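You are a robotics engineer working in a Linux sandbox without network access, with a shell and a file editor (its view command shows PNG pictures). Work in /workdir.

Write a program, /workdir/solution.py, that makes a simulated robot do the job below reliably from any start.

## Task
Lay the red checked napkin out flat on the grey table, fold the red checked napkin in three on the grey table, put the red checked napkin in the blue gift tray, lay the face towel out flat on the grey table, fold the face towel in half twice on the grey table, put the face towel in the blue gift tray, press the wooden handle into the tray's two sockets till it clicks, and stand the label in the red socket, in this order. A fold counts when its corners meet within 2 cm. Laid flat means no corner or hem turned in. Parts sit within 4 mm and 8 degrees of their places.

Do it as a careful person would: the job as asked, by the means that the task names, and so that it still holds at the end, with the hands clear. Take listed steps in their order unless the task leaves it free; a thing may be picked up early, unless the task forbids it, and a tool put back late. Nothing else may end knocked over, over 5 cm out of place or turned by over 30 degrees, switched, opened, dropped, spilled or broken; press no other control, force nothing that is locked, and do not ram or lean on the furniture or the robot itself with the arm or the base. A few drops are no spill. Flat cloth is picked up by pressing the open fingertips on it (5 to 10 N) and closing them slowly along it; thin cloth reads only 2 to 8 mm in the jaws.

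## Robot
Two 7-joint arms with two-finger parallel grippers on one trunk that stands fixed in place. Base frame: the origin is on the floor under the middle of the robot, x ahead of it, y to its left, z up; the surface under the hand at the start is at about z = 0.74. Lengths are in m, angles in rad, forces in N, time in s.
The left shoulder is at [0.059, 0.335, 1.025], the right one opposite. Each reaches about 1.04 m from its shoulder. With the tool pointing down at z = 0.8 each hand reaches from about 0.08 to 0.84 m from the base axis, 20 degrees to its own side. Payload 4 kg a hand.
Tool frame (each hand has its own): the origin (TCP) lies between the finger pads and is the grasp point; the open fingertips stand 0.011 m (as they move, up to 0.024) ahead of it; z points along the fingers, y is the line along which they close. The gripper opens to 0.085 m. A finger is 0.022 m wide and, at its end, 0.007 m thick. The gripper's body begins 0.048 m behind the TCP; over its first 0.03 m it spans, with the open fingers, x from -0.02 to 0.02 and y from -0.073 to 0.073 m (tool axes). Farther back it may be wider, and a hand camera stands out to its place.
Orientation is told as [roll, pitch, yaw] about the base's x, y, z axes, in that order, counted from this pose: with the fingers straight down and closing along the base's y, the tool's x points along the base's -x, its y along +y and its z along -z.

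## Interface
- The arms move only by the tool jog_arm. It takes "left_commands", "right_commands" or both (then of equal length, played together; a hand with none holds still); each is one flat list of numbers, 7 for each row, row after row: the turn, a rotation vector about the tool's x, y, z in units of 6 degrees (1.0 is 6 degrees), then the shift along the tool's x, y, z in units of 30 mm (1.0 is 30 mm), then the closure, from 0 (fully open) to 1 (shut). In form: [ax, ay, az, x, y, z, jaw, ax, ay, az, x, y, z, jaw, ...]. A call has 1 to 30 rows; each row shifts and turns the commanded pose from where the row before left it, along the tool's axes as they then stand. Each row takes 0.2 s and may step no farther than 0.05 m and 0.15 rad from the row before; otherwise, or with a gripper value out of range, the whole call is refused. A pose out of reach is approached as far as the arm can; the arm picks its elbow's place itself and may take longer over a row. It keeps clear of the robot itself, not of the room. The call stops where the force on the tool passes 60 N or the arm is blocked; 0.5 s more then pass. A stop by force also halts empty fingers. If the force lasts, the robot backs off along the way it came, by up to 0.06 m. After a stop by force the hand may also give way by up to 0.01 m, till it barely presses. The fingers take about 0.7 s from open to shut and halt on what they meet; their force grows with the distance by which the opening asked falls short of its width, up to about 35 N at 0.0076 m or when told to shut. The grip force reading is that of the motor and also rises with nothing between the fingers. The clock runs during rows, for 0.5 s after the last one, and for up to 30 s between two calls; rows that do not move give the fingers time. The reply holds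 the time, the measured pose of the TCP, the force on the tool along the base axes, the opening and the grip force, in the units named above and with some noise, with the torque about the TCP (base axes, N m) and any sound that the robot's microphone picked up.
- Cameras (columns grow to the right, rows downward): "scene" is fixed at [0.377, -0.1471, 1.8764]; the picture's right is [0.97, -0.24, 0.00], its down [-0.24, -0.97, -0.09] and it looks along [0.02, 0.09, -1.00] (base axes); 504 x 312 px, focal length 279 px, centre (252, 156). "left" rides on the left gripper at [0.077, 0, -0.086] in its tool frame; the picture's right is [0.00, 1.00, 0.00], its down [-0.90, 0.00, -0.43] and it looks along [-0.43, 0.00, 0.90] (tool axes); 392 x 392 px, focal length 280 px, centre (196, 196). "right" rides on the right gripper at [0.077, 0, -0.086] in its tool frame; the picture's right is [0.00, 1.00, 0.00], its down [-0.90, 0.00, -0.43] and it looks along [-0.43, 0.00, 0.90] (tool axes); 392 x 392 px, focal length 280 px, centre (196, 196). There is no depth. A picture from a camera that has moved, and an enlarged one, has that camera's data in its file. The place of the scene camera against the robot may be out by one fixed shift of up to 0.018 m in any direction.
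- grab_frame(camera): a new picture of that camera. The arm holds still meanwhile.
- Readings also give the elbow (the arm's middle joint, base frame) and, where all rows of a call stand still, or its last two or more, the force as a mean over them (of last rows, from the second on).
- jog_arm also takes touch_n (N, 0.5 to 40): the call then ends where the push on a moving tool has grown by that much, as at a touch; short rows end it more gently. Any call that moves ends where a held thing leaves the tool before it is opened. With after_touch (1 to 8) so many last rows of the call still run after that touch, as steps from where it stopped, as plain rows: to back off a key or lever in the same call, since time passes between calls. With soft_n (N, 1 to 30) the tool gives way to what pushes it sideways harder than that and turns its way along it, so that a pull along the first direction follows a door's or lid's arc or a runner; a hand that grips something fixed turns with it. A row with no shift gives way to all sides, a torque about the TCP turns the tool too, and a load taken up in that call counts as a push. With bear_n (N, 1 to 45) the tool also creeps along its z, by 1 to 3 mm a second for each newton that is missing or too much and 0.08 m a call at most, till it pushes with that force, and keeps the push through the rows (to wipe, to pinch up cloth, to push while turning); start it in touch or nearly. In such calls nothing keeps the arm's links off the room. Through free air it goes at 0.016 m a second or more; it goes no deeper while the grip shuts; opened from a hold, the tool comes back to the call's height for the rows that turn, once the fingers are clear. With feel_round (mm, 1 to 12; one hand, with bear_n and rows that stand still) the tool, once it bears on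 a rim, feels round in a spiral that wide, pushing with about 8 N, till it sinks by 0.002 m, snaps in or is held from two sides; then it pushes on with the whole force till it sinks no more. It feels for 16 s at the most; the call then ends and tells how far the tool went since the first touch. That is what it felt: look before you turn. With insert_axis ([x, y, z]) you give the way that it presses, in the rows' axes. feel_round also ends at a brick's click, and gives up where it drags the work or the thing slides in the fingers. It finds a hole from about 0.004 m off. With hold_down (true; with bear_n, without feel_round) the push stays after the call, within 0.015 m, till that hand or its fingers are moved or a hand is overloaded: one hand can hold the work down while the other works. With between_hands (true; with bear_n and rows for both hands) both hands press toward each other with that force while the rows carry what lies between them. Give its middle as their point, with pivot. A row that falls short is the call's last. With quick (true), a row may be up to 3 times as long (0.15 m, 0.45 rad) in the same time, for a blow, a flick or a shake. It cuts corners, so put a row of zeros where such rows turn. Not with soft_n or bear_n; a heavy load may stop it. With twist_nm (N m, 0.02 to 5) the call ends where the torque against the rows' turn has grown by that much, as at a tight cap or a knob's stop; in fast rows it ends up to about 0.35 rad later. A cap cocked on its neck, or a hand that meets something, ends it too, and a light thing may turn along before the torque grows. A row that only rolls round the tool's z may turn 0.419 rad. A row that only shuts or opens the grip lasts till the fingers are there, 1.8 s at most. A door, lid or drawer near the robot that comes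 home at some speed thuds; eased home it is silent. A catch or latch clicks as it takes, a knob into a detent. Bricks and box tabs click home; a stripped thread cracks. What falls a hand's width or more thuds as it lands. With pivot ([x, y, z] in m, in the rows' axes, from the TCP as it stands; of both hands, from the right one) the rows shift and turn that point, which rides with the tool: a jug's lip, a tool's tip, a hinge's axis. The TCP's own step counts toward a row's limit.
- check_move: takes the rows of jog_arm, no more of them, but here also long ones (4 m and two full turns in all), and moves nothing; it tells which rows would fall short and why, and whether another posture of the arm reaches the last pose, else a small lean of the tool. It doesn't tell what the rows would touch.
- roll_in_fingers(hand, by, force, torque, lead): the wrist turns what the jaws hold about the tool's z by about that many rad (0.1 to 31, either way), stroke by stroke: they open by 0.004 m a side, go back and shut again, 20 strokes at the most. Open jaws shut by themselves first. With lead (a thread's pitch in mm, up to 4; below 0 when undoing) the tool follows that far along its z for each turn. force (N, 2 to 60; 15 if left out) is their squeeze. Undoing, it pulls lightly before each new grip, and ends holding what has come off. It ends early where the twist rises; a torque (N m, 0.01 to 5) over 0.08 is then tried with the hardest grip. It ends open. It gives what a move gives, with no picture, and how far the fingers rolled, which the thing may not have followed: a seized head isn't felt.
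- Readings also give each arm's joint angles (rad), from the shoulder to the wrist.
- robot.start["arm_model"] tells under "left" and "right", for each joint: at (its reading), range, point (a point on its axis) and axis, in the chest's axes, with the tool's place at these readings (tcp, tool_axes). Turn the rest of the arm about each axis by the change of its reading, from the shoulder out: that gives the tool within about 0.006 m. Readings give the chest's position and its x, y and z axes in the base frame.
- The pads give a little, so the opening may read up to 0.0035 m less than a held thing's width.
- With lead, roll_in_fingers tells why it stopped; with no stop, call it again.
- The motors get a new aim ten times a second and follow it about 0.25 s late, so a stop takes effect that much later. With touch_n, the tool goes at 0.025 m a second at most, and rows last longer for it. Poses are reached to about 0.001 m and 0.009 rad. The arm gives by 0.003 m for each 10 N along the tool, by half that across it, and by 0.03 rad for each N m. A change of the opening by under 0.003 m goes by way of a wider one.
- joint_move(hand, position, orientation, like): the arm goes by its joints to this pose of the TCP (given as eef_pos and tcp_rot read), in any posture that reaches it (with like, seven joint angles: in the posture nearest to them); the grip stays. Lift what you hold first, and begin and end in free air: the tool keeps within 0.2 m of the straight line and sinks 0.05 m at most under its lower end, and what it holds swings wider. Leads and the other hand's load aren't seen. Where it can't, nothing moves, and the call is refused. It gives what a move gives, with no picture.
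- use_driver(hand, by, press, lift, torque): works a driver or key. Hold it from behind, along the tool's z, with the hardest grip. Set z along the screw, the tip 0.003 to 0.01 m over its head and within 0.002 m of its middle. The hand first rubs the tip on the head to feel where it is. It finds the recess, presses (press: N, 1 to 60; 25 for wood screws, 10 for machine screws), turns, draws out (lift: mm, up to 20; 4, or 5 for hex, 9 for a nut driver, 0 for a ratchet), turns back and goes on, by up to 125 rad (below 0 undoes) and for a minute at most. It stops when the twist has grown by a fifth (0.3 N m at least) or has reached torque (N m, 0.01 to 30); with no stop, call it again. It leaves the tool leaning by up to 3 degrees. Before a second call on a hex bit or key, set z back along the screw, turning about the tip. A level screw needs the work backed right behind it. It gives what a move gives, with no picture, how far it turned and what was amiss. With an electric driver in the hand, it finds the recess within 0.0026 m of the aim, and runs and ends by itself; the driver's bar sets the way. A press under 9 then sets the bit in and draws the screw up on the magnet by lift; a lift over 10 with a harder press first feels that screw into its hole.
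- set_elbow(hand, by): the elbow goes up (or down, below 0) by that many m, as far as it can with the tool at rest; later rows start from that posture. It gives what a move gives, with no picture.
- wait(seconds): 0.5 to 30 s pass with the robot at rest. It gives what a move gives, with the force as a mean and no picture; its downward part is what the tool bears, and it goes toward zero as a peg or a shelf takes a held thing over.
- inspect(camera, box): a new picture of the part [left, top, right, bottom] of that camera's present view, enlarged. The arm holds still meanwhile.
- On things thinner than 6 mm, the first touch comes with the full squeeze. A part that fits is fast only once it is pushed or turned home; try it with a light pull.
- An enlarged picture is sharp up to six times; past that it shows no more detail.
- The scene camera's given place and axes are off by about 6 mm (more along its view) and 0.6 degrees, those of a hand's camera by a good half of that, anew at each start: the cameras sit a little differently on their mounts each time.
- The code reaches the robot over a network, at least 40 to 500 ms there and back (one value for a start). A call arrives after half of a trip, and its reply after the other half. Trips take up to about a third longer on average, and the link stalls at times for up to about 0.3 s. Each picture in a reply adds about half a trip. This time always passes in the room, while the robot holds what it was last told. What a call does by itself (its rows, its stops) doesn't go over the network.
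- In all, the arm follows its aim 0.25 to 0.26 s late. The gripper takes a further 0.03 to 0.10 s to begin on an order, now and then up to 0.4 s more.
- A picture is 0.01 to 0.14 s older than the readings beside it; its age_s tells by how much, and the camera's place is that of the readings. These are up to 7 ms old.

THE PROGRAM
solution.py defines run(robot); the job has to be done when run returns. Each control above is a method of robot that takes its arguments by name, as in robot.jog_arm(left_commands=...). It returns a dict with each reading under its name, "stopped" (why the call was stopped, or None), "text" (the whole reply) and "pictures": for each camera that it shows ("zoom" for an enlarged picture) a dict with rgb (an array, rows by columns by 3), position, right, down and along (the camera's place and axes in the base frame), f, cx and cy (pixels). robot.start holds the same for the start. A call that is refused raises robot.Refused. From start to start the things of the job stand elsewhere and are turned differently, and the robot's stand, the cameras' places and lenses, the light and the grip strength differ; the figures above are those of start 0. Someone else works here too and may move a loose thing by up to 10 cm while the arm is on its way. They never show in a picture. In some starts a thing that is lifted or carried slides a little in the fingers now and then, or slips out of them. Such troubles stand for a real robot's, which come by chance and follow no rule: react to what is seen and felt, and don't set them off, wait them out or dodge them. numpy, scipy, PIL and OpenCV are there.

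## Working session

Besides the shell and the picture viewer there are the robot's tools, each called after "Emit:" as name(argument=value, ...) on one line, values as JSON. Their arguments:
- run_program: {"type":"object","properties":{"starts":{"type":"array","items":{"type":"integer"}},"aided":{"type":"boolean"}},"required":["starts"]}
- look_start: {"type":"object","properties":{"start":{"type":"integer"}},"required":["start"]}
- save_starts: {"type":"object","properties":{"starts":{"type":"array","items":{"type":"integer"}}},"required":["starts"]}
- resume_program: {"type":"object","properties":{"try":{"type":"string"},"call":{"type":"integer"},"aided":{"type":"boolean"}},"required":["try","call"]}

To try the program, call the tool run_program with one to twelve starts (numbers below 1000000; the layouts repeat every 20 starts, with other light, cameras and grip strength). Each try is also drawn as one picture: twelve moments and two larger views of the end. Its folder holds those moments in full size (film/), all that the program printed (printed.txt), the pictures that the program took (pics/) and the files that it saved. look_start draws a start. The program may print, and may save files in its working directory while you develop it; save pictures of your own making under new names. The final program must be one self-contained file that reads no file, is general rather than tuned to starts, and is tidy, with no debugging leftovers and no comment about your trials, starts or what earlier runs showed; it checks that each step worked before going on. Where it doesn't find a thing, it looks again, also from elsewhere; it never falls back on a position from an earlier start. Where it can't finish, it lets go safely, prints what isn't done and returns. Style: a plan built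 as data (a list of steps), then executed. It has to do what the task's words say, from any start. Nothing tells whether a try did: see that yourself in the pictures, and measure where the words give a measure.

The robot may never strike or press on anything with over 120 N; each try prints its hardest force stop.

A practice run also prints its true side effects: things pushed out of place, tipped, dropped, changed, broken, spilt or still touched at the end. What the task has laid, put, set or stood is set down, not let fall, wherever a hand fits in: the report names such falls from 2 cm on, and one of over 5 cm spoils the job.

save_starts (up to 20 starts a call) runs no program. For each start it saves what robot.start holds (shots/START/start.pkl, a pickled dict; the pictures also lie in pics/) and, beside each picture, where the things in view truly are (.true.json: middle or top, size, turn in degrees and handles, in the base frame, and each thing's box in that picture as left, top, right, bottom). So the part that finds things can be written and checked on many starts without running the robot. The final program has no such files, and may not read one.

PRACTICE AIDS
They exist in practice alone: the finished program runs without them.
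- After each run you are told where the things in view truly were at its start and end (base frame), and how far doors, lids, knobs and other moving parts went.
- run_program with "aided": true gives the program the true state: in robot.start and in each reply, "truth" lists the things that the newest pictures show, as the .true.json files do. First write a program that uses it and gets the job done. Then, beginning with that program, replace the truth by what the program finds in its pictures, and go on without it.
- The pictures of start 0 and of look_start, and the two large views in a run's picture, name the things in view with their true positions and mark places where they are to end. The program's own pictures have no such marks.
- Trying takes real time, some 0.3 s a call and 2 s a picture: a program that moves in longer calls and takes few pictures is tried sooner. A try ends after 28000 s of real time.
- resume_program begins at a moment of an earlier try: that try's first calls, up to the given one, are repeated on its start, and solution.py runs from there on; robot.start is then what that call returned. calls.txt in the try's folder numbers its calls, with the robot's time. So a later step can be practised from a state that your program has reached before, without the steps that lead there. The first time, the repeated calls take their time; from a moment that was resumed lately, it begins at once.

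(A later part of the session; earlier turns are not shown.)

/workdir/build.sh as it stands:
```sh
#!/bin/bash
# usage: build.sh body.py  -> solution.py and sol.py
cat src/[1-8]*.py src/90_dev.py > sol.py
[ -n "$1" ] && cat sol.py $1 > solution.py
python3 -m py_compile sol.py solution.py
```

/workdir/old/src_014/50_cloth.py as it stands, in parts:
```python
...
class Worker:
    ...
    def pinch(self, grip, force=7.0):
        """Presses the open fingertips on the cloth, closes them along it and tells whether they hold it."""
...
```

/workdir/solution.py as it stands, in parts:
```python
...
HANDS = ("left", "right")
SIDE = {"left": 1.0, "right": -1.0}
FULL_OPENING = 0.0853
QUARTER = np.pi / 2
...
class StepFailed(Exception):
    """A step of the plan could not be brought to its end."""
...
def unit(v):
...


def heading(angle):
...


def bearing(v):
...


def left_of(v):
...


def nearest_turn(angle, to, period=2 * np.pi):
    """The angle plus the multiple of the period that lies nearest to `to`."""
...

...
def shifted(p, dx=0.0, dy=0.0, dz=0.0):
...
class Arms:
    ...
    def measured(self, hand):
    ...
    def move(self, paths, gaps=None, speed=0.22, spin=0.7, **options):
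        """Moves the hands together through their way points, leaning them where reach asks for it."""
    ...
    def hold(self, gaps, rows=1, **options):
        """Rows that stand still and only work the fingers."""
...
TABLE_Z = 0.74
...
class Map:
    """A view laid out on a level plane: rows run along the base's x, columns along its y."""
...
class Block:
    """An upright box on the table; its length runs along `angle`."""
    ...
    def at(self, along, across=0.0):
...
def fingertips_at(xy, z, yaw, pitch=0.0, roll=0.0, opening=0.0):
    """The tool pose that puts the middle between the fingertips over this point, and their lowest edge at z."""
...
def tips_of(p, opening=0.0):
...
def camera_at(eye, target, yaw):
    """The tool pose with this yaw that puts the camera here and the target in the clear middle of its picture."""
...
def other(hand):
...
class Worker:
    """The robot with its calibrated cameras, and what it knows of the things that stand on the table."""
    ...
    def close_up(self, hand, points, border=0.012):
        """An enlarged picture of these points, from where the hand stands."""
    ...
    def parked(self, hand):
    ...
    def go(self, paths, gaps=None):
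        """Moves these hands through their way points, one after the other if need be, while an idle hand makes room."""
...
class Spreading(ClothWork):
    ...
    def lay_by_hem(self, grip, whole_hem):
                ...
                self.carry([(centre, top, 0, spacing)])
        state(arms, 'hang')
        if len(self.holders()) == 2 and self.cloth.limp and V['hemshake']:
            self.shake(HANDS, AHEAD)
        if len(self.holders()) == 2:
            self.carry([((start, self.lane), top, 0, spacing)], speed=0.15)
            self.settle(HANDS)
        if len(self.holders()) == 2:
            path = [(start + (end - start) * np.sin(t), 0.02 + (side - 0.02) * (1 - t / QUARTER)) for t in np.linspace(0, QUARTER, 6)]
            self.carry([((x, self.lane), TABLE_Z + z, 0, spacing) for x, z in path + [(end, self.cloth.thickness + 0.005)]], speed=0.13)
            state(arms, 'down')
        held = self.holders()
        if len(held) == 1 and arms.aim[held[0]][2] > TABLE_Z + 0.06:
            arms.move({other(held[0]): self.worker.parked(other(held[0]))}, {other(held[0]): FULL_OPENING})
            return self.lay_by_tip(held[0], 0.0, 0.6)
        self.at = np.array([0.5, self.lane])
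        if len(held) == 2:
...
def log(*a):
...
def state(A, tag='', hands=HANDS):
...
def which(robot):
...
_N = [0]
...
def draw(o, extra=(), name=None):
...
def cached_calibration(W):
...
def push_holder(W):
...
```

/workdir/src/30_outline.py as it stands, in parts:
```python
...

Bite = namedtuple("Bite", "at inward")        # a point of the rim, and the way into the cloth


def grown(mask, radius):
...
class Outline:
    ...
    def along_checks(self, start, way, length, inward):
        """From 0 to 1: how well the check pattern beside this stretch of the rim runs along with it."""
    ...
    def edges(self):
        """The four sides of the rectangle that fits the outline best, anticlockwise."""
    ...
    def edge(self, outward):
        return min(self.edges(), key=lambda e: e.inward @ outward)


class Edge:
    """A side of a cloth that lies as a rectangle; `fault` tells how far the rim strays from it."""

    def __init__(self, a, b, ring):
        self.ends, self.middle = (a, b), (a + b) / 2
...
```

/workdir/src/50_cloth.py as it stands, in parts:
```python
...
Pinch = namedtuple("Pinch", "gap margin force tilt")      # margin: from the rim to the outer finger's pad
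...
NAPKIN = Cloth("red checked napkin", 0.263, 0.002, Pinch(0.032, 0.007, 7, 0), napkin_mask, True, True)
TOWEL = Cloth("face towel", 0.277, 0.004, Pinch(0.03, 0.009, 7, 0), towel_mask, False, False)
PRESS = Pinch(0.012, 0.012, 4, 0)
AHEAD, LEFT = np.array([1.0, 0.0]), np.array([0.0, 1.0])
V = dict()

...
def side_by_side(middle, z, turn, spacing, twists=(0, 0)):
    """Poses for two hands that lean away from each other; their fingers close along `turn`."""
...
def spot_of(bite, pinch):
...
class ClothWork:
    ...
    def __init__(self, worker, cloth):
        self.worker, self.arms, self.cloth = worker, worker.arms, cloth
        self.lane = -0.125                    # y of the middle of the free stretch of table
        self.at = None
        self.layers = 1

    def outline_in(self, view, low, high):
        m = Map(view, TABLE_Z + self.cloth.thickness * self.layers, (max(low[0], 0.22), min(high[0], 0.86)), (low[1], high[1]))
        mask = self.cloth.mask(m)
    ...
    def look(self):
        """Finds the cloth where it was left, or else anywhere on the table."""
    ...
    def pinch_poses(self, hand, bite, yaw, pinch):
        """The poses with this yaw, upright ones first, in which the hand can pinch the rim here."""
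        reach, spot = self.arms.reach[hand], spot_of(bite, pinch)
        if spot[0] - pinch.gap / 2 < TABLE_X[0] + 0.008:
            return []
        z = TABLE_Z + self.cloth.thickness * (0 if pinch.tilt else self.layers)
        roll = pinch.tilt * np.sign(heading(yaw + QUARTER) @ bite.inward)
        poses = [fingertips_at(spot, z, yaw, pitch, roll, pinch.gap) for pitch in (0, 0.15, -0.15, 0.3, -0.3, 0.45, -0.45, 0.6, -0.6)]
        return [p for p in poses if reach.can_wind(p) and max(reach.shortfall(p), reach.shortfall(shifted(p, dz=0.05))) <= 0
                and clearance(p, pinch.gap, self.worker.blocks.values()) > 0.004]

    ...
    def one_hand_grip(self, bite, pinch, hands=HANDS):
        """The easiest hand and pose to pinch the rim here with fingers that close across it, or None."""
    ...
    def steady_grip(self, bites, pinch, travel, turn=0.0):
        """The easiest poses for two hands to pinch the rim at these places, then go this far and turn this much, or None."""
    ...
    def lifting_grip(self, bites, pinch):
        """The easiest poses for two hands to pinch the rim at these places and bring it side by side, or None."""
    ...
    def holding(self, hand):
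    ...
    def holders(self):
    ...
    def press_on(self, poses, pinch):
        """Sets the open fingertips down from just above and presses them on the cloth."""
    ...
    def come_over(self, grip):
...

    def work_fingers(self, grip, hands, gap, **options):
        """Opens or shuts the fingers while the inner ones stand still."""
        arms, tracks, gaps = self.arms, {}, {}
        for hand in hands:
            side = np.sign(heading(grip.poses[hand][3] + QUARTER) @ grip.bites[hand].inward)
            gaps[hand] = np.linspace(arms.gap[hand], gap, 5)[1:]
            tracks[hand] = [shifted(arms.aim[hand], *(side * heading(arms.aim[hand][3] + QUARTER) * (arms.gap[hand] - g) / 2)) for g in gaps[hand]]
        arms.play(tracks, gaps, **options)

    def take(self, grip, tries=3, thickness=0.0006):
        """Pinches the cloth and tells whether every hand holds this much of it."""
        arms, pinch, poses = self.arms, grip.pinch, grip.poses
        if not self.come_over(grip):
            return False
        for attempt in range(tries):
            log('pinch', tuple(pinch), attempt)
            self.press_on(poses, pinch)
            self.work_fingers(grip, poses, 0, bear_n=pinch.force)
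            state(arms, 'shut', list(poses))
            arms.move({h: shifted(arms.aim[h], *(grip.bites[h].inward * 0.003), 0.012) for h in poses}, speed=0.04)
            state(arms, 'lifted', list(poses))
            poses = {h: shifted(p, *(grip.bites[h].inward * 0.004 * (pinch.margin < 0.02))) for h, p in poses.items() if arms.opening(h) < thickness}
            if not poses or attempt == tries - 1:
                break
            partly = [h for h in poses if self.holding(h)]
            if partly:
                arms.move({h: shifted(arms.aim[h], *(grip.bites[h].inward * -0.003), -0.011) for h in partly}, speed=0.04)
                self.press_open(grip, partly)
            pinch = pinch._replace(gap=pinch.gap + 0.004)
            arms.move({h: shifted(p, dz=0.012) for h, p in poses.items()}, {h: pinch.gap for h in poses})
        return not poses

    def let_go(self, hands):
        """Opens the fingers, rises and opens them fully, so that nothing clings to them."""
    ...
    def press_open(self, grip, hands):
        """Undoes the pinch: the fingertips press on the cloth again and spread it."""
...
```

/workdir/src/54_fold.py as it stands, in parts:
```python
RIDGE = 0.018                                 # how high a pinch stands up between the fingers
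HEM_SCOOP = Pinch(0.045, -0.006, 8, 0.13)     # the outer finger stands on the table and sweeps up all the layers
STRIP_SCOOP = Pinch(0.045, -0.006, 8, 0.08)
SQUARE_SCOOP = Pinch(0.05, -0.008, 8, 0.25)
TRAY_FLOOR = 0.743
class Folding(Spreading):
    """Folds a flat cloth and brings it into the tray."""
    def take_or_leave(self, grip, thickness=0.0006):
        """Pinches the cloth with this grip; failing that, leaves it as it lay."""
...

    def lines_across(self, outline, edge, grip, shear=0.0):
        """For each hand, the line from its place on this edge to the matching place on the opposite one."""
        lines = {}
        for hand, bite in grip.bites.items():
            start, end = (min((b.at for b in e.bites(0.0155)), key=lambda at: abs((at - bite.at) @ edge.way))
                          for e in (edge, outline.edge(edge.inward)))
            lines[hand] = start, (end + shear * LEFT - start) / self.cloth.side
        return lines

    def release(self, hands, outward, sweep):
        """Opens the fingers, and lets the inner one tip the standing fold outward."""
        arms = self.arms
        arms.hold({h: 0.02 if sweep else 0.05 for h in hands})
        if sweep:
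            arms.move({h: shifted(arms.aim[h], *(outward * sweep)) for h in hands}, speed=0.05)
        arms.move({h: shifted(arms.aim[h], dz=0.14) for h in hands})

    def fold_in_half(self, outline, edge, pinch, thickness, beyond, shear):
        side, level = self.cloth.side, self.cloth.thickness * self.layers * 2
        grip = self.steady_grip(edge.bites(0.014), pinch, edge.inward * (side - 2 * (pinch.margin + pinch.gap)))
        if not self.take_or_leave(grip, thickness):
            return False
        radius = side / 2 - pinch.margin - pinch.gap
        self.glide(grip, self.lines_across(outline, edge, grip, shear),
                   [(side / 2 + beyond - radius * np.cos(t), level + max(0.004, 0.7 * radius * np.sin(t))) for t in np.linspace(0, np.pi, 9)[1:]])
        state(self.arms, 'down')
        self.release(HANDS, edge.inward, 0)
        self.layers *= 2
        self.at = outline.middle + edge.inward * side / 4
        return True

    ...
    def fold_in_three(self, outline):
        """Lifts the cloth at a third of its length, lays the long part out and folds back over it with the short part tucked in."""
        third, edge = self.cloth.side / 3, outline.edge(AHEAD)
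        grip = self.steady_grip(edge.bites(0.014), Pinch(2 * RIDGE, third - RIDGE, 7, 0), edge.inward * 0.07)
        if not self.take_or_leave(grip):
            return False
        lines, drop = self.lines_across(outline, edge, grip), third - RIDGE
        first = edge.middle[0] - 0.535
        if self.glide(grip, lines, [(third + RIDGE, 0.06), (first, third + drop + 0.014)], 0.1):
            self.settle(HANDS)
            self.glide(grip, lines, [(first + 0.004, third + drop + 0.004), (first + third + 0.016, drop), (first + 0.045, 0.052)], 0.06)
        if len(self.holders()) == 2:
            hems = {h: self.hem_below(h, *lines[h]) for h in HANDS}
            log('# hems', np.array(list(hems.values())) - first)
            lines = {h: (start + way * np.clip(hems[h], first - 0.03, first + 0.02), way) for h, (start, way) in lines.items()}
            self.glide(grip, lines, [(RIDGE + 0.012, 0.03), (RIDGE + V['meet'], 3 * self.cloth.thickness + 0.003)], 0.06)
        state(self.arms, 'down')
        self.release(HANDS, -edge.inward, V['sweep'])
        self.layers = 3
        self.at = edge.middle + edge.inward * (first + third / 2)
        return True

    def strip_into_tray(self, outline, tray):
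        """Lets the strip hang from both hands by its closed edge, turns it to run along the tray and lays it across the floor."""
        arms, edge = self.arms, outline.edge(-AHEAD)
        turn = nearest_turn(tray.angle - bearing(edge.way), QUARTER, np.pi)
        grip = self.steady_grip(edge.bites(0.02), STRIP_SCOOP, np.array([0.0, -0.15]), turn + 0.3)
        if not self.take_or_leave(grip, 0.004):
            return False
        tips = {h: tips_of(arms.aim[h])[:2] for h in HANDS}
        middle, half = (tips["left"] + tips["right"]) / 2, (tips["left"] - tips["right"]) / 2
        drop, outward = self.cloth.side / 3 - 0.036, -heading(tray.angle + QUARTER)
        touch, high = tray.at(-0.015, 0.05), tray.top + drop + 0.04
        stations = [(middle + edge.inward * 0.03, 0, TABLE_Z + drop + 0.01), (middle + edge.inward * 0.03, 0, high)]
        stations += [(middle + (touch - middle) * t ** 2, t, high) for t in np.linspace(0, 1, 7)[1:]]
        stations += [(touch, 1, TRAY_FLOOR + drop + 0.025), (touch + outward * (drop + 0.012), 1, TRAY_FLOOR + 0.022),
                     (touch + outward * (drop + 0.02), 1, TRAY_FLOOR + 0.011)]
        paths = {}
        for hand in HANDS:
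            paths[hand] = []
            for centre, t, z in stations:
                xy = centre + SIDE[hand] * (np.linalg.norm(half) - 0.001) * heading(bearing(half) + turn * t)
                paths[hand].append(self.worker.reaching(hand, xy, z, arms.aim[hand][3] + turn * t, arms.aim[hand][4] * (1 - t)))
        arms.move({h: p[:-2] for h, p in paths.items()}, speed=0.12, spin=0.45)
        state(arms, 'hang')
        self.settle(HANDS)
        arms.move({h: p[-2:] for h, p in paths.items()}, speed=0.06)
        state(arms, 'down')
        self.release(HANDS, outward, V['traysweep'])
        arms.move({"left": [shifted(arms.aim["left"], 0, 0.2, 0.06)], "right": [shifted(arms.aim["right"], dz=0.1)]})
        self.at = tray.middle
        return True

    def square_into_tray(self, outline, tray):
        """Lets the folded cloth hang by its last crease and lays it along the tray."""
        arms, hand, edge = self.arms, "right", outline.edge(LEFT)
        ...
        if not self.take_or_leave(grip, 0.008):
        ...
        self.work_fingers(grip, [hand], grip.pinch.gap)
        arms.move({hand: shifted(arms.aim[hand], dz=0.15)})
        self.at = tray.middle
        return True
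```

```bash
cd /workdir; cp -r src old/src_022; python3 - <<'EOF'
import re
def sub(f,a,b,n=1):
    s=open(f).read(); assert s.count(a)>=1,(f,a); open(f,'w').write(s.replace(a,b) if n==0 else s.replace(a,b,n))
f='src/50_cloth.py'
sub(f,"""PRESS = Pinch(0.012, 0.012, 4, 0)
""","""PRESS = Pinch(0.012, 0.012, 4, 0)
RUB = Pinch(0.004, -0.011, 4, 0)
""")
sub(f,"""        self.layers = 1

    def outline_in(self, view, low, high):
        m = Map(view, TABLE_Z + self.cloth.thickness * self.layers, (""","""        self.base, self.layers = TABLE_Z, 1

    def top(self):
        return self.base + self.cloth.thickness * self.layers

    def outline_in(self, view, low, high):
        m = Map(view, self.top(), (""")
sub(f,"z = TABLE_Z + self.cloth.thickness * (0 if pinch.tilt else self.layers)","z = self.base if pinch.tilt else self.top()")
sub(f,"""            pinch = pinch._replace(gap=pinch.gap + 0.004)
""","""            pinch = pinch._replace(gap=pinch.gap + 0.004, force=pinch.force + 2)
            poses = {h: p + [0, 0, 0, 0, 0, 0.06 * self.inner_side(grip, h)] for h, p in poses.items()}
""")
sub(f,"""    def work_fingers(self, grip, hands, gap, **options):""","""    @staticmethod
    def inner_side(grip, hand):
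        return np.sign(heading(grip.poses[hand][3] + QUARTER) @ grip.bites[hand].inward)

    def work_fingers(self, grip, hands, gap, **options):""")
sub(f,"""            side = np.sign(heading(grip.poses[hand][3] + QUARTER) @ grip.bites[hand].inward)
            gaps[hand] = np.linspace(arms.gap[hand], gap, 5)[1:]
            tracks[hand] = [shifted(arms.aim[hand], *(side * heading(arms.aim[hand][3] + QUARTER) * (arms.gap[hand] - g) / 2)) for g in gaps[hand]]
""","""            inward = self.inner_side(grip, hand) * heading(arms.aim[hand][3] + QUARTER)
            gaps[hand] = np.linspace(arms.gap[hand], gap, 5)[1:]
            tracks[hand] = [shifted(arms.aim[hand], *(inward * (arms.gap[hand] - g) / 2)) for g in gaps[hand]]
""")
EOF
cat > src/52_spread.py <<'EOF'


Lay = namedtuple("Lay", "trail tip trust")    # where a laid cloth trails; the tip it was held by, and if that is a corner
Choice = namedtuple("Choice", "worth bites whole_hem trust")


class Spreading(ClothWork):
    """Turns a heap into a flat square, by taking it up at the best corners and hems that show and drawing it out."""

    def __init__(self, worker, cloth):
        super().__init__(worker, cloth)
        self.chance = np.random.default_rng(0)

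    def settle(self, hands):
        self.arms.hold({h: 0 for h in hands}, 4)

    def lay_by_tip(self, hand, yaw, trust):
        """Lets the cloth hang from this hand and draws it along the table."""
        arms, x, y = self.arms, 0.45, self.lane - 0.16
        here = arms.aim[hand]
        length = self.cloth.side * 1.41 - 0.045
        start = fingertips_at((x, y), TABLE_Z + length + 0.02, yaw)
        arms.move({hand: [shifted(here, dz=np.clip(start[2] - here[2], 0, 0.2)),
                          np.r_[here[:2] * 0.7 + start[:2] * 0.3, start[2] + 0.03, here[3] * 0.7 + yaw * 0.3, 0, 0],
                          shifted(start, dz=0.03)]}, speed=0.2)
        state(arms, 'hang', [hand])
        if self.holding(hand):
            self.settle([hand])
            arms.move({hand: [start] + [fingertips_at((x, y + length * np.sin(t)), TABLE_Z + 0.012 + (length + 0.008) * (1 - t / QUARTER), yaw)
                                        for t in np.linspace(0, QUARTER, 6)[1:]]}, speed=0.14)
        self.at = np.array([x, self.lane + 0.02])
        trust *= self.holding(hand)
        self.let_go([hand])
        return Lay(-LEFT, np.array([x, y + length + 0.02]), trust)

    def carry(self, stations, **options):
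        poses = [side_by_side(np.array(s[0]), *s[1:]) for s in stations]
        return self.arms.move({h: [p[h] for p in poses] for h in HANDS}, **options)

    def spacing(self):
        return np.linalg.norm(tips_of(self.arms.measured("left")) - tips_of(self.arms.measured("right")))

    def lay_by_hem(self, grip, whole_hem, turn_over):
        """Lifts the cloth by two points of its rim, pulls it taut and draws it out over the table."""
        arms, side = self.arms, self.cloth.side
        left, right = (tips_of(arms.aim[h])[:2] for h in HANDS)
        middle, spacing = (left + right) / 2, np.linalg.norm(left - right)
        turn = nearest_turn(bearing(left - right) - QUARTER, 0)
        twists = np.array([arms.aim[h][3] - turn - SIDE[h] * QUARTER for h in HANDS])
        way = np.sign(heading(turn + twists[0]) @ grip.bites["left"].inward) * (1 if turn_over else -1)
        centre, top = np.array([0.49, self.lane]), TABLE_Z + side + 0.06
        self.carry([(middle + (centre - middle) * t * t, TABLE_Z + 0.1 + (top - TABLE_Z - 0.1) * min(1, 1.5 * t),
                     turn * (1 - t), spacing, twists * (1 - t)) for t in np.linspace(0, 1, 7)], speed=0.18)
        if not whole_hem and len(self.holders()) == 2:
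            self.carry([(centre, top, 0, s) for s in np.linspace(spacing, side * 1.45, 5)[1:]], speed=0.025, touch_n=3)
            log('stretched', spacing, self.spacing())
            spacing = self.spacing() - 0.008
            self.carry([(centre, top, 0, spacing)])
        state(arms, 'hang')
        y = self.lane + max(0.0, spacing - side) / 2
        length = side if spacing < side * 1.05 else side * 0.8
        start, end = (0.34, 0.385 + length) if way > 0 else (0.68, (0.62 if whole_hem else 0.645) - min(length, 0.263))
        if len(self.holders()) == 2:
            self.carry([((start, y), top, 0, spacing)], speed=0.15)
            self.settle(HANDS)
        if len(self.holders()) == 2:
            path = [(start + (end - start) * np.sin(t), 0.02 + (length - 0.02) * (1 - t / QUARTER)) for t in np.linspace(0, QUARTER, 6)]
            self.carry([((x, y), TABLE_Z + z, 0, spacing) for x, z in path + [(end, self.cloth.thickness + 0.005)]], speed=0.13)
            state(arms, 'down')
        held = self.holders()
        if len(held) == 1 and arms.aim[held[0]][2] > TABLE_Z + 0.06:
            arms.move({other(held[0]): self.worker.parked(other(held[0]))}, {other(held[0]): FULL_OPENING})
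            return self.lay_by_tip(held[0], 0.0, 0.6)
        self.at = np.array([0.5, y])
        if len(held) == 2 and not turn_over:
            self.press_open(grip, HANDS)
        self.let_go(HANDS)
        return Lay(-way * AHEAD, None, 0.0)

    def choices(self, outline, lay):
        """The ways to take the cloth up: by one tip, by a hem, or by two tips."""
        side = self.cloth.side

        def hem(corner, k, length):
            inward = left_of(corner.ways[k]) * (1, -1)[k]
            return outline.along_checks(corner.at, corner.ways[k], max(length, 0.02), inward) if self.cloth.checked else 0.85

        def deep(corner):
            return Bite(corner.at + corner.inward * 0.012, corner.inward)

        corners, found, trust = outline.corners, [], {}
        spread = np.clip((outline.area / side ** 2 - 0.3) / 0.3, 0, 1)
        held = min(corners, key=lambda c: np.linalg.norm(c.at - lay.tip)) if lay and lay.trust and corners else None
        for c in corners:
            lag = (outline.ring @ lay.trail).max() - c.at @ lay.trail if lay else 0.1
            trust[c] = c.squareness * np.sqrt(hem(c, 0, min(c.lengths[0], 0.045)) * hem(c, 1, min(c.lengths[1], 0.045)))
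            trust[c] = max(trust[c], 0.1, 0.35 * (lag < 0.01 and lay.tip is not None))
            worth = 0.05 + 0.25 * trust[c] + 0.04 * (outline.middle - c.at) @ c.inward / side
            if c is held and np.linalg.norm(c.at - lay.tip) < 0.04:
                trust[c] = max(trust[c], 0.85 * lay.trust)
                worth = 0.03 + 0.2 * trust[c]
            found.append(Choice(worth * (1 - 0.8 * spread), [deep(c)], False, trust[c]))
        for c in corners:
            for k, (run, length) in enumerate(zip(c.runs, c.lengths)):
                if 0.11 < length < side + 0.02:
                    way = unit(run[-1] - c.at)
                    inward = left_of(way) * (1, -1)[k]
                    partner = max([trust[d] for d in corners if np.linalg.norm(d.at - run[-1]) < 0.02], default=0)
                    share = min(length / side, 1)
                    worth = np.sqrt(trust[c] * hem(c, k, length)) * (0.05 + 0.65 * share + 0.6 * partner * share ** 8)
                    found.append(Choice(worth, [Bite(c.at + way * d, inward) for d in (0.016, length - 0.016)], share > 0.96, trust[c]))
        for c, d in itertools.combinations(corners, 2):
            span, both = np.linalg.norm(c.at - d.at) / side, trust[c] * trust[d]
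            if 0.45 < span < 1.45:
                worth = max((0.45 + 0.4 * span) * both, 0.28 * span * (1 - 0.5 * spread)) if span < 1.03 else (0.3 + 0.15 * both) * (1 - spread)
                found.append(Choice(worth, [deep(c), deep(d)], False, trust[c]))
        for way in (AHEAD, LEFT):
            found.append(Choice(1e-4, [Bite(outline.middle - way * 0.024, way)], False, 0.0))
        return [f for f in found if len(f.bites) == 1 or (outline.area > 0.24 * side ** 2 and self.base == TABLE_Z)]

    def best_grip(self, outline, lay, whim):
        """The most promising choice that the hands can reach. Some chance keeps it from repeating a vain one."""
        def rank(choice):
            across = abs(unit(choice.bites[0].at - choice.bites[-1].at) @ AHEAD)
            return -choice.worth * (1 - 0.25 * across ** 2) * np.exp(whim * self.chance.normal())

        for choice in sorted(self.choices(outline, lay), key=rank):
            bites = choice.bites
            grip = self.lifting_grip(bites, self.cloth.pinch) if len(bites) == 2 else self.one_hand_grip(bites[0], self.cloth.pinch)
            if grip is not None:
                log('choice', choice.worth, [np.round(b.at, 3).tolist() for b in bites], choice.whole_hem, choice.trust, whim)
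                draw(outline, [b.at + b.inward * d for b in bites for d in (0, 0.02)], 'o')
                return grip, choice
        raise StepFailed("no hand can reach the " + self.cloth.name)

    def take_up_and_lay(self, outline, lay, whim, turn_over):
        """One round of unfolding."""
        grip, choice = self.best_grip(outline, lay, whim)
        if not self.take(grip):
            self.let_go(grip.poses)
            return None
        self.base, self.layers = TABLE_Z, 1
        if len(grip.poses) == 2:
            if turn_over: log('#flip')
            return self.lay_by_hem(grip, choice.whole_hem, turn_over)
        (hand, p), = grip.poses.items()
        yaw = 0.0 if self.inner_side(grip, hand) < 0 else np.pi
        if lay and lay.tip is not None and np.linalg.norm(lay.tip - p[:2]) < 0.07:
            yaw = self.chance.uniform(0.6, 2.6)
        return self.lay_by_tip(hand, SIDE[hand] * max(yaw, 0.3 * (hand == "right")), choice.trust)

    def slide(self, edge):
        """Draws the cloth over the table by fingertips pressed on one hem, which pulls out pleats and sets it square."""
        arms, outward = self.arms, -np.sign(edge.inward[0])
        goal = np.array([0.685 if outward > 0 else 0.335, self.lane])
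        grip = self.steady_grip(edge.bites(0.02), PRESS, goal - edge.middle)
        draw(self._o, [edge.middle], 'o')
        if grip is None or not self.come_over(grip):
            return
        self.press_on(grip.poses, PRESS)
        ends = {h: goal + SIDE[h] * LEFT * (edge.length / 2 - 0.018) for h in HANDS}
        arms.move({h: shifted(arms.aim[h], *(spot_of(Bite(ends[h], -outward * AHEAD), PRESS) - spot_of(b, PRESS)))
                   for h, b in grip.bites.items()}, speed=0.05, bear_n=PRESS.force)
        state(arms, 'slid')
        arms.move({h: shifted(arms.aim[h], dz=0.12) for h in HANDS})
        self.at = self.at + goal - edge.middle

    def rub_out(self, outline, tuck):
        """One hand holds the cloth down while the other rubs a turned-in corner outward."""
        arms, depth = self.arms, np.linalg.norm(tuck[1] - tuck[0])
        inward = unit(tuck[1] - tuck[0])
        flap = Bite(tuck[0] + 2 * depth * inward, inward)
        stay = Bite(outline.middle + 0.08 * unit(outline.middle - tuck[0]), inward)
        grip = self.steady_grip([flap, stay], RUB, np.zeros(2))
        draw(outline, [flap.at, stay.at], 'o')
        log('#rub%.0f' % (depth * 1000), grip is not None)
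        if grip is None or not self.come_over(grip):
            return
        self.press_on(grip.poses, RUB)
        arms.move({h: shifted(arms.aim[h], *(-inward * (2 * depth + 0.002) * (b is flap))) for h, b in grip.bites.items()},
                  speed=0.03, bear_n=RUB.force)
        state(arms, 'rubbed')
        arms.move({h: shifted(arms.aim[h], dz=0.12) for h in HANDS})

    def is_flat(self, outline):
        side = self.cloth.side
        return outline.area > 0.97 * side ** 2 and all(abs(e.length - side) < 0.01 and e.fault < FLAT_WITHIN for e in outline.edges())

    def is_in_lane(self, outline):
        return abs(outline.edge(AHEAD).inward[1]) < 0.2 and abs(outline.middle[1] - self.lane) < 0.035 and 0.46 < outline.middle[0] < 0.56

    def spread(self, rounds=70):
        """Goes on until the cloth lies flat and square in the lane, and tells its outline."""
        lay, slid, rubbed, best, vain = None, False, False, 0.0, 0
        for _ in range(rounds):
            outline = self._o = self.look()
            flat, share = self.is_flat(outline), outline.area / self.cloth.side ** 2
            if flat and self.is_in_lane(outline):
                draw(outline, [], 'o')
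                self.base, self.layers = TABLE_Z, 1
                return outline
            if self.arms.reading['time'] > V['limit']: break
            trail = lay.trail if lay and lay.tip is None else AHEAD * np.sign(0.51 - outline.middle[0]) if flat else None
            tucks = outline.tucks() if share > 0.87 else []
            if not slid and trail is not None and share > 0.8 and abs(outline.edge(trail).inward[1]) < 0.5:
                self.slide(outline.edge(trail))
                slid = True
            elif tucks and not rubbed:
                for tuck in tucks:
                    self.rub_out(outline, tuck)
                rubbed = True
            else:
                best, vain = max(best, share), 0 if share > best + 0.02 else vain + 1
                turn_over = bool(tucks) and vain > 0 and self.chance.random() < 0.5
                lay = self.take_up_and_lay(outline, lay, min(0.08 + 0.08 * vain, 0.4), turn_over)
                slid = rubbed = False
        raise StepFailed("the %s does not come to lie flat" % self.cloth.name)
EOF
python3 - <<'EOF'
def sub(f,a,b,n=1):
    s=open(f).read(); assert s.count(a)>=1,(f,a); open(f,'w').write(s.replace(a,b) if n==0 else s.replace(a,b,n))
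f='/workdir/src/30_outline.py'
sub(f,"""the way into the cloth
""","""the way into the cloth
FLAT_WITHIN = 0.0085                          # how far the rim of a flat cloth may stray from a square
""")
sub(f,"""        return min(self.edges(), key=lambda e: e.inward @ outward)
""","""        return min(self.edges(), key=lambda e: e.inward @ outward)

    def tucks(self):
        \"\"\"For each corner that is turned in: where it should lie, and the nearest point of the rim.\"\"\"
        pairs = [(e.ends[0], self.ring[np.linalg.norm(self.ring - e.ends[0], axis=1).argmin()]) for e in self.edges()]
        return [(a, b) for a, b in pairs if FLAT_WITHIN <= np.linalg.norm(b - a) < 0.06 and (b - a) @ (self.middle - a) > 0]
""")
f='/workdir/src/54_fold.py'
sub(f,"""HEM_SCOOP = Pinch(0.045, -0.006, 8, 0.13) ""","""HEM_SCOOP = Pinch(0.055, -0.006, 8, 0.13) """)
sub(f,"STRIP_SCOOP = Pinch(0.045, -0.006, 8, 0.08)","STRIP_SCOOP = Pinch(0.05, -0.004, 8, 0.08)")
sub(f,"def lines_across(self, outline, edge, grip, shear=0.0):","def lines_across(self, outline, edge, grip):")
sub(f,"(end + shear * LEFT - start)","(end - start)")
sub(f,"""        arms.move({h: shifted(arms.aim[h], dz=0.14) for h in hands})
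""","""        middle = np.mean([arms.aim[h][:2] for h in hands], axis=0)
        arms.move({h: [shifted(arms.aim[h], dz=0.05), shifted(arms.aim[h], *(0.03 * unit(arms.aim[h][:2] - middle)), 0.14)] for h in hands})
""")
sub(f,"thickness, beyond, shear):","thickness, beyond):")
sub(f,"self.lines_across(outline, edge, grip, shear),","self.lines_across(outline, edge, grip),")
sub(f,"arms, edge = self.arms, outline.edge(-AHEAD)","arms, edge = self.arms, outline.edge(AHEAD)")
sub(f,"self.take_or_leave(grip, 0.004):","self.take_or_leave(grip, 0.0034):")
sub(f,"""        drop, outward = self.cloth.side / 3 - 0.036, -heading(tray.angle + QUARTER)
        touch, high = tray.at(-0.015, 0.05), tray.top + drop + 0.04
""","""        drop, outward = self.cloth.side / 3 - grip.pinch.gap - grip.pinch.margin + 0.003, -heading(bearing(edge.inward) + turn)
        touch, high = tray.at(-0.015) - outward * 0.047, tray.top + drop + 0.05
""")
sub(f,"""        self.at = tray.middle
        return True

    def square""","""        self.at, self.base = tray.middle, TRAY_FLOOR
        return True

    def square""")
sub(f,"""        arms.move({hand: shifted(arms.aim[hand], dz=0.15)})
        self.at = tray.middle
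""","""        arms.move({hand: shifted(arms.aim[hand], dz=0.15)})
        self.at, self.base = tray.middle, floor
""")
EOF
cat > body.py <<'EOF'
def seen(F):
    o=F.look(); draw(o,[],'o'); return o
def oblique(F,xy,outward,hand,yaw,tag,r=0.05,z=0.75,d=0.22,h=0.2):
    W=F.worker; t=np.r_[xy,z]
    W.go({hand:camera_at(t+np.r_[unit(outward)*d,h],t,yaw)},{hand:FULL_OPENING})
    W.close_up(hand,t,r); log('#'+tag,_N[0])
def napkin(W,F,tray,k):
    o=F.spread()
    if not F.fold_in_three(o): return log('#nofold')
    o=seen(F); oblique(F,o.edge(LEFT).middle,LEFT,'left',0.5,'end',0.06)
    if not F.strip_into_tray(o,tray): return log('#nocarry')
    o=seen(F); oblique(F,o.edge(-AHEAD).middle,-AHEAD,'right',-1.57,'tray',0.06,d=0.1,h=0.25)
    return True
def towel(W,F,tray,k,beyond):
    o=F.spread()
    way=AHEAD
    if not F.fold_in_half(o,o.edge(way),TOWEL.pinch,0.0006,-0.002): return log('#nofold1')
    o=seen(F); log('#b',beyond)
    if not F.fold_in_half(o,o.edge(LEFT),HEM_SCOOP,0.0055,beyond): return log('#nofold2')
    o=seen(F); e=o.edge(-LEFT); c=min(e.ends,key=lambda p:p@way)
    oblique(F,c,-LEFT-0.4*way,'right',-0.3,'stack',0.04)
    if not F.square_into_tray(o,tray): return log('#nocarry')
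    o=seen(F)
    for s in (1,-1): oblique(F,o.edge(s*AHEAD).middle,s*AHEAD,'right',-1.57,'tray',0.08,0.76,d=0.16,h=0.22)
    return True
def tray_blocks(W,t):
    W.blocks.pop('gift tray')
    for s in (1,-1):
        W.blocks['side',s]=Block(t.at(0,s*0.0955),t.angle,0.358,0.01,0.797); W.blocks['end',s]=Block(t.at(s*0.175),t.angle,0.01,0.2,0.797)
        W.blocks['socket',s]=Block(t.at(0,s*0.11),t.angle,0.02,0.026,0.792)
    W.blocks['red']=Block(t.at(-0.185),t.angle,0.016,0.016,0.792)
@guarded
def run(robot):
    W=Worker(robot); A=W.arms; k=which(robot)
    cached_calibration(W); push_holder(W)
    tray=Block((0.5,-0.415),0,0.36,0.2,0.797); tray_blocks(W,tray)
    V.update(limit=560,meet=0.0,sweep=0.025,traysweep=0.025,tilt=0.25)
    if k>=1:
        F=Folding(W,NAPKIN); F.at=np.array((0.42,0.22))
        try:
            while not napkin(W,F,tray,k): pass
        except StepFailed as e: return log('#'+str(e))
    V['limit']=600
    F=Folding(W,TOWEL); F.at=np.array((0.62,0.22))
    for i in range(4):
        if A.reading['time']>560: break
        try: towel(W,F,tray,k,0.003)
        except StepFailed as e: return log('#'+str(e))
EOF
./build.sh body.py; sed -i "s/limit=560/limit=560/" solution.py
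(timeout 100 python3 mock.py 11 runs/017_start11/v018.pkl; tail -5 /tmp/mock/log.txt | cut -c1-200; grep -c . /tmp/mock/log.txt; FLAT=1 timeout 60 python3 mock.py 11 runs/017_start11/v018.pkl; tail -5 /tmp/mock/log.txt| cut -c1-200;  FLAT=1 timeout 60 python3 mock.py 0 runs/017_start0/v006.pkl; tail -5 /tmp/mock/log.txt| cut -c1-200)
```

```text
   59 hang left t 0.0 p [0.49, 0.062, 1.087, 1.571, -0.0, 0.0] err [-0.0, -0.1, -0.3, -0.0, -0.0, 0.0] F [-0.1, -0.7, -1.0] open 0.009 q [-0.1, 0.4, -0.6, 1.4, 0.2, 1.4, 2.7]  
   59 hang right t 0.0 p [0.49, -0.312, 1.087, -1.571, -0.0, 0.0] err [-0.1, -0.1, -0.2, -0.0, -0.0, 0.0] F [-0.7, -0.7, -0.7] open 0.009 q [-0.6, 0.6, -1.3, 1.5, 0.6, 1.5, 2.4]  
   59 down left t 0.0 p [0.595, 0.117, 0.771, 1.571, -0.0, 0.0] err [-0.0, -0.1, -0.3, -0.0, -0.0, 0.0] F [-0.1, -0.7, -1.0] open 0.009 q [-0.1, 0.4, -0.6, 1.4, 0.2, 1.4, 2.7]  
   59 down right t 0.0 p [0.595, -0.257, 0.771, -1.571, -0.0, 0.0] err [-0.1, -0.1, -0.2, -0.0, -0.0, 0.0] F [-0.7, -0.7, -0.7] open 0.009 q [-0.6, 0.6, -1.3, 1.5, 0.6, 1.5, 2.4]  
   59 #the red checked napkin does not come to lie flat
707
    2 down right t 0.0 p [0.59, -0.397, 0.778, -3.142, 0.0, -0.0] err [-0.1, -0.1, -0.2, 0.0, 0.0, -0.0] F [-0.7, -0.7, -0.7] open 0.009 q [-0.6, 0.6, -1.3, 1.5, 0.6, 1.5, 2.4]  
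    3 area 0.0649 len [0.2597, 0.2562, 0.2505, 0.2511] fault [0.0035, 0.0069, 0.0069, 0.0035] mid [0.4422, -0.1168] True
    3 true (63 -251 z50) (-252 59 z4) (-151 57 z5) (-127 128 z19) [[0.495, 0.263, 0.79], [0.358, 0.264, 0.744], [0.36, 0.163, 0.745], [0.432, 0.142, 0.759]] top 0.812
    3 #tray 12
    5 #the face towel is nowhere to be seen
   12 down right t 0.0 p [0.537, -0.415, 0.791, -1.571, 0.0, -0.0] err [0.0, 0.1, 0.3, -0.0, 0.0, -0.0] F [0.2, 0.4, 0.9] open 0.009 q [0.0, 0.3, -0.6, 1.4, 0.2, 1.5, 2.6]  
   13 area 0.0686 len [0.2615, 0.2602, 0.261, 0.2623] fault [0.0029, 0.0038, 0.0038, 0.0024] mid [0.4504, -0.1233] True
   13 true (-184 -307 z17) (-81 -312 z6) (30 -138 z13) (-150 -82 z3) [[0.738, 0.332, 0.757], [0.635, 0.331, 0.746], [0.535, 0.151, 0.753], [0.718, 0.106, 0.743]] top 0.801
   13 #tray 52
   13 #tray 53
```

```bash
cd /workdir; cp solution.py /tmp/keep.py; sed -i 's/^FLAT_WITHIN = 0.0085/FLAT_WITHIN = 0.001/' solution.py; timeout 25 python3 mock.py 0 runs/017_start0/v006.pkl; grep -E "#|Trace|Error" /tmp/mock/log.txt | head -20; cp /tmp/keep.py solution.py
```

```text
    1 #rub3 True
    1 #rub4 True
    1 #rub3 True
    3 #rub3 True
    3 #rub4 True
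    3 #rub3 True
    4 #flip
    5 #rub3 True
    5 #rub4 True
    5 #rub3 True
    6 #flip
    7 #rub3 True
    7 #rub4 True
    8 #rub3 True
    8 #flip
    9 #rub3 True
    9 #rub4 True
   10 #rub3 True
   11 #rub3 True
   11 #rub4 True
```

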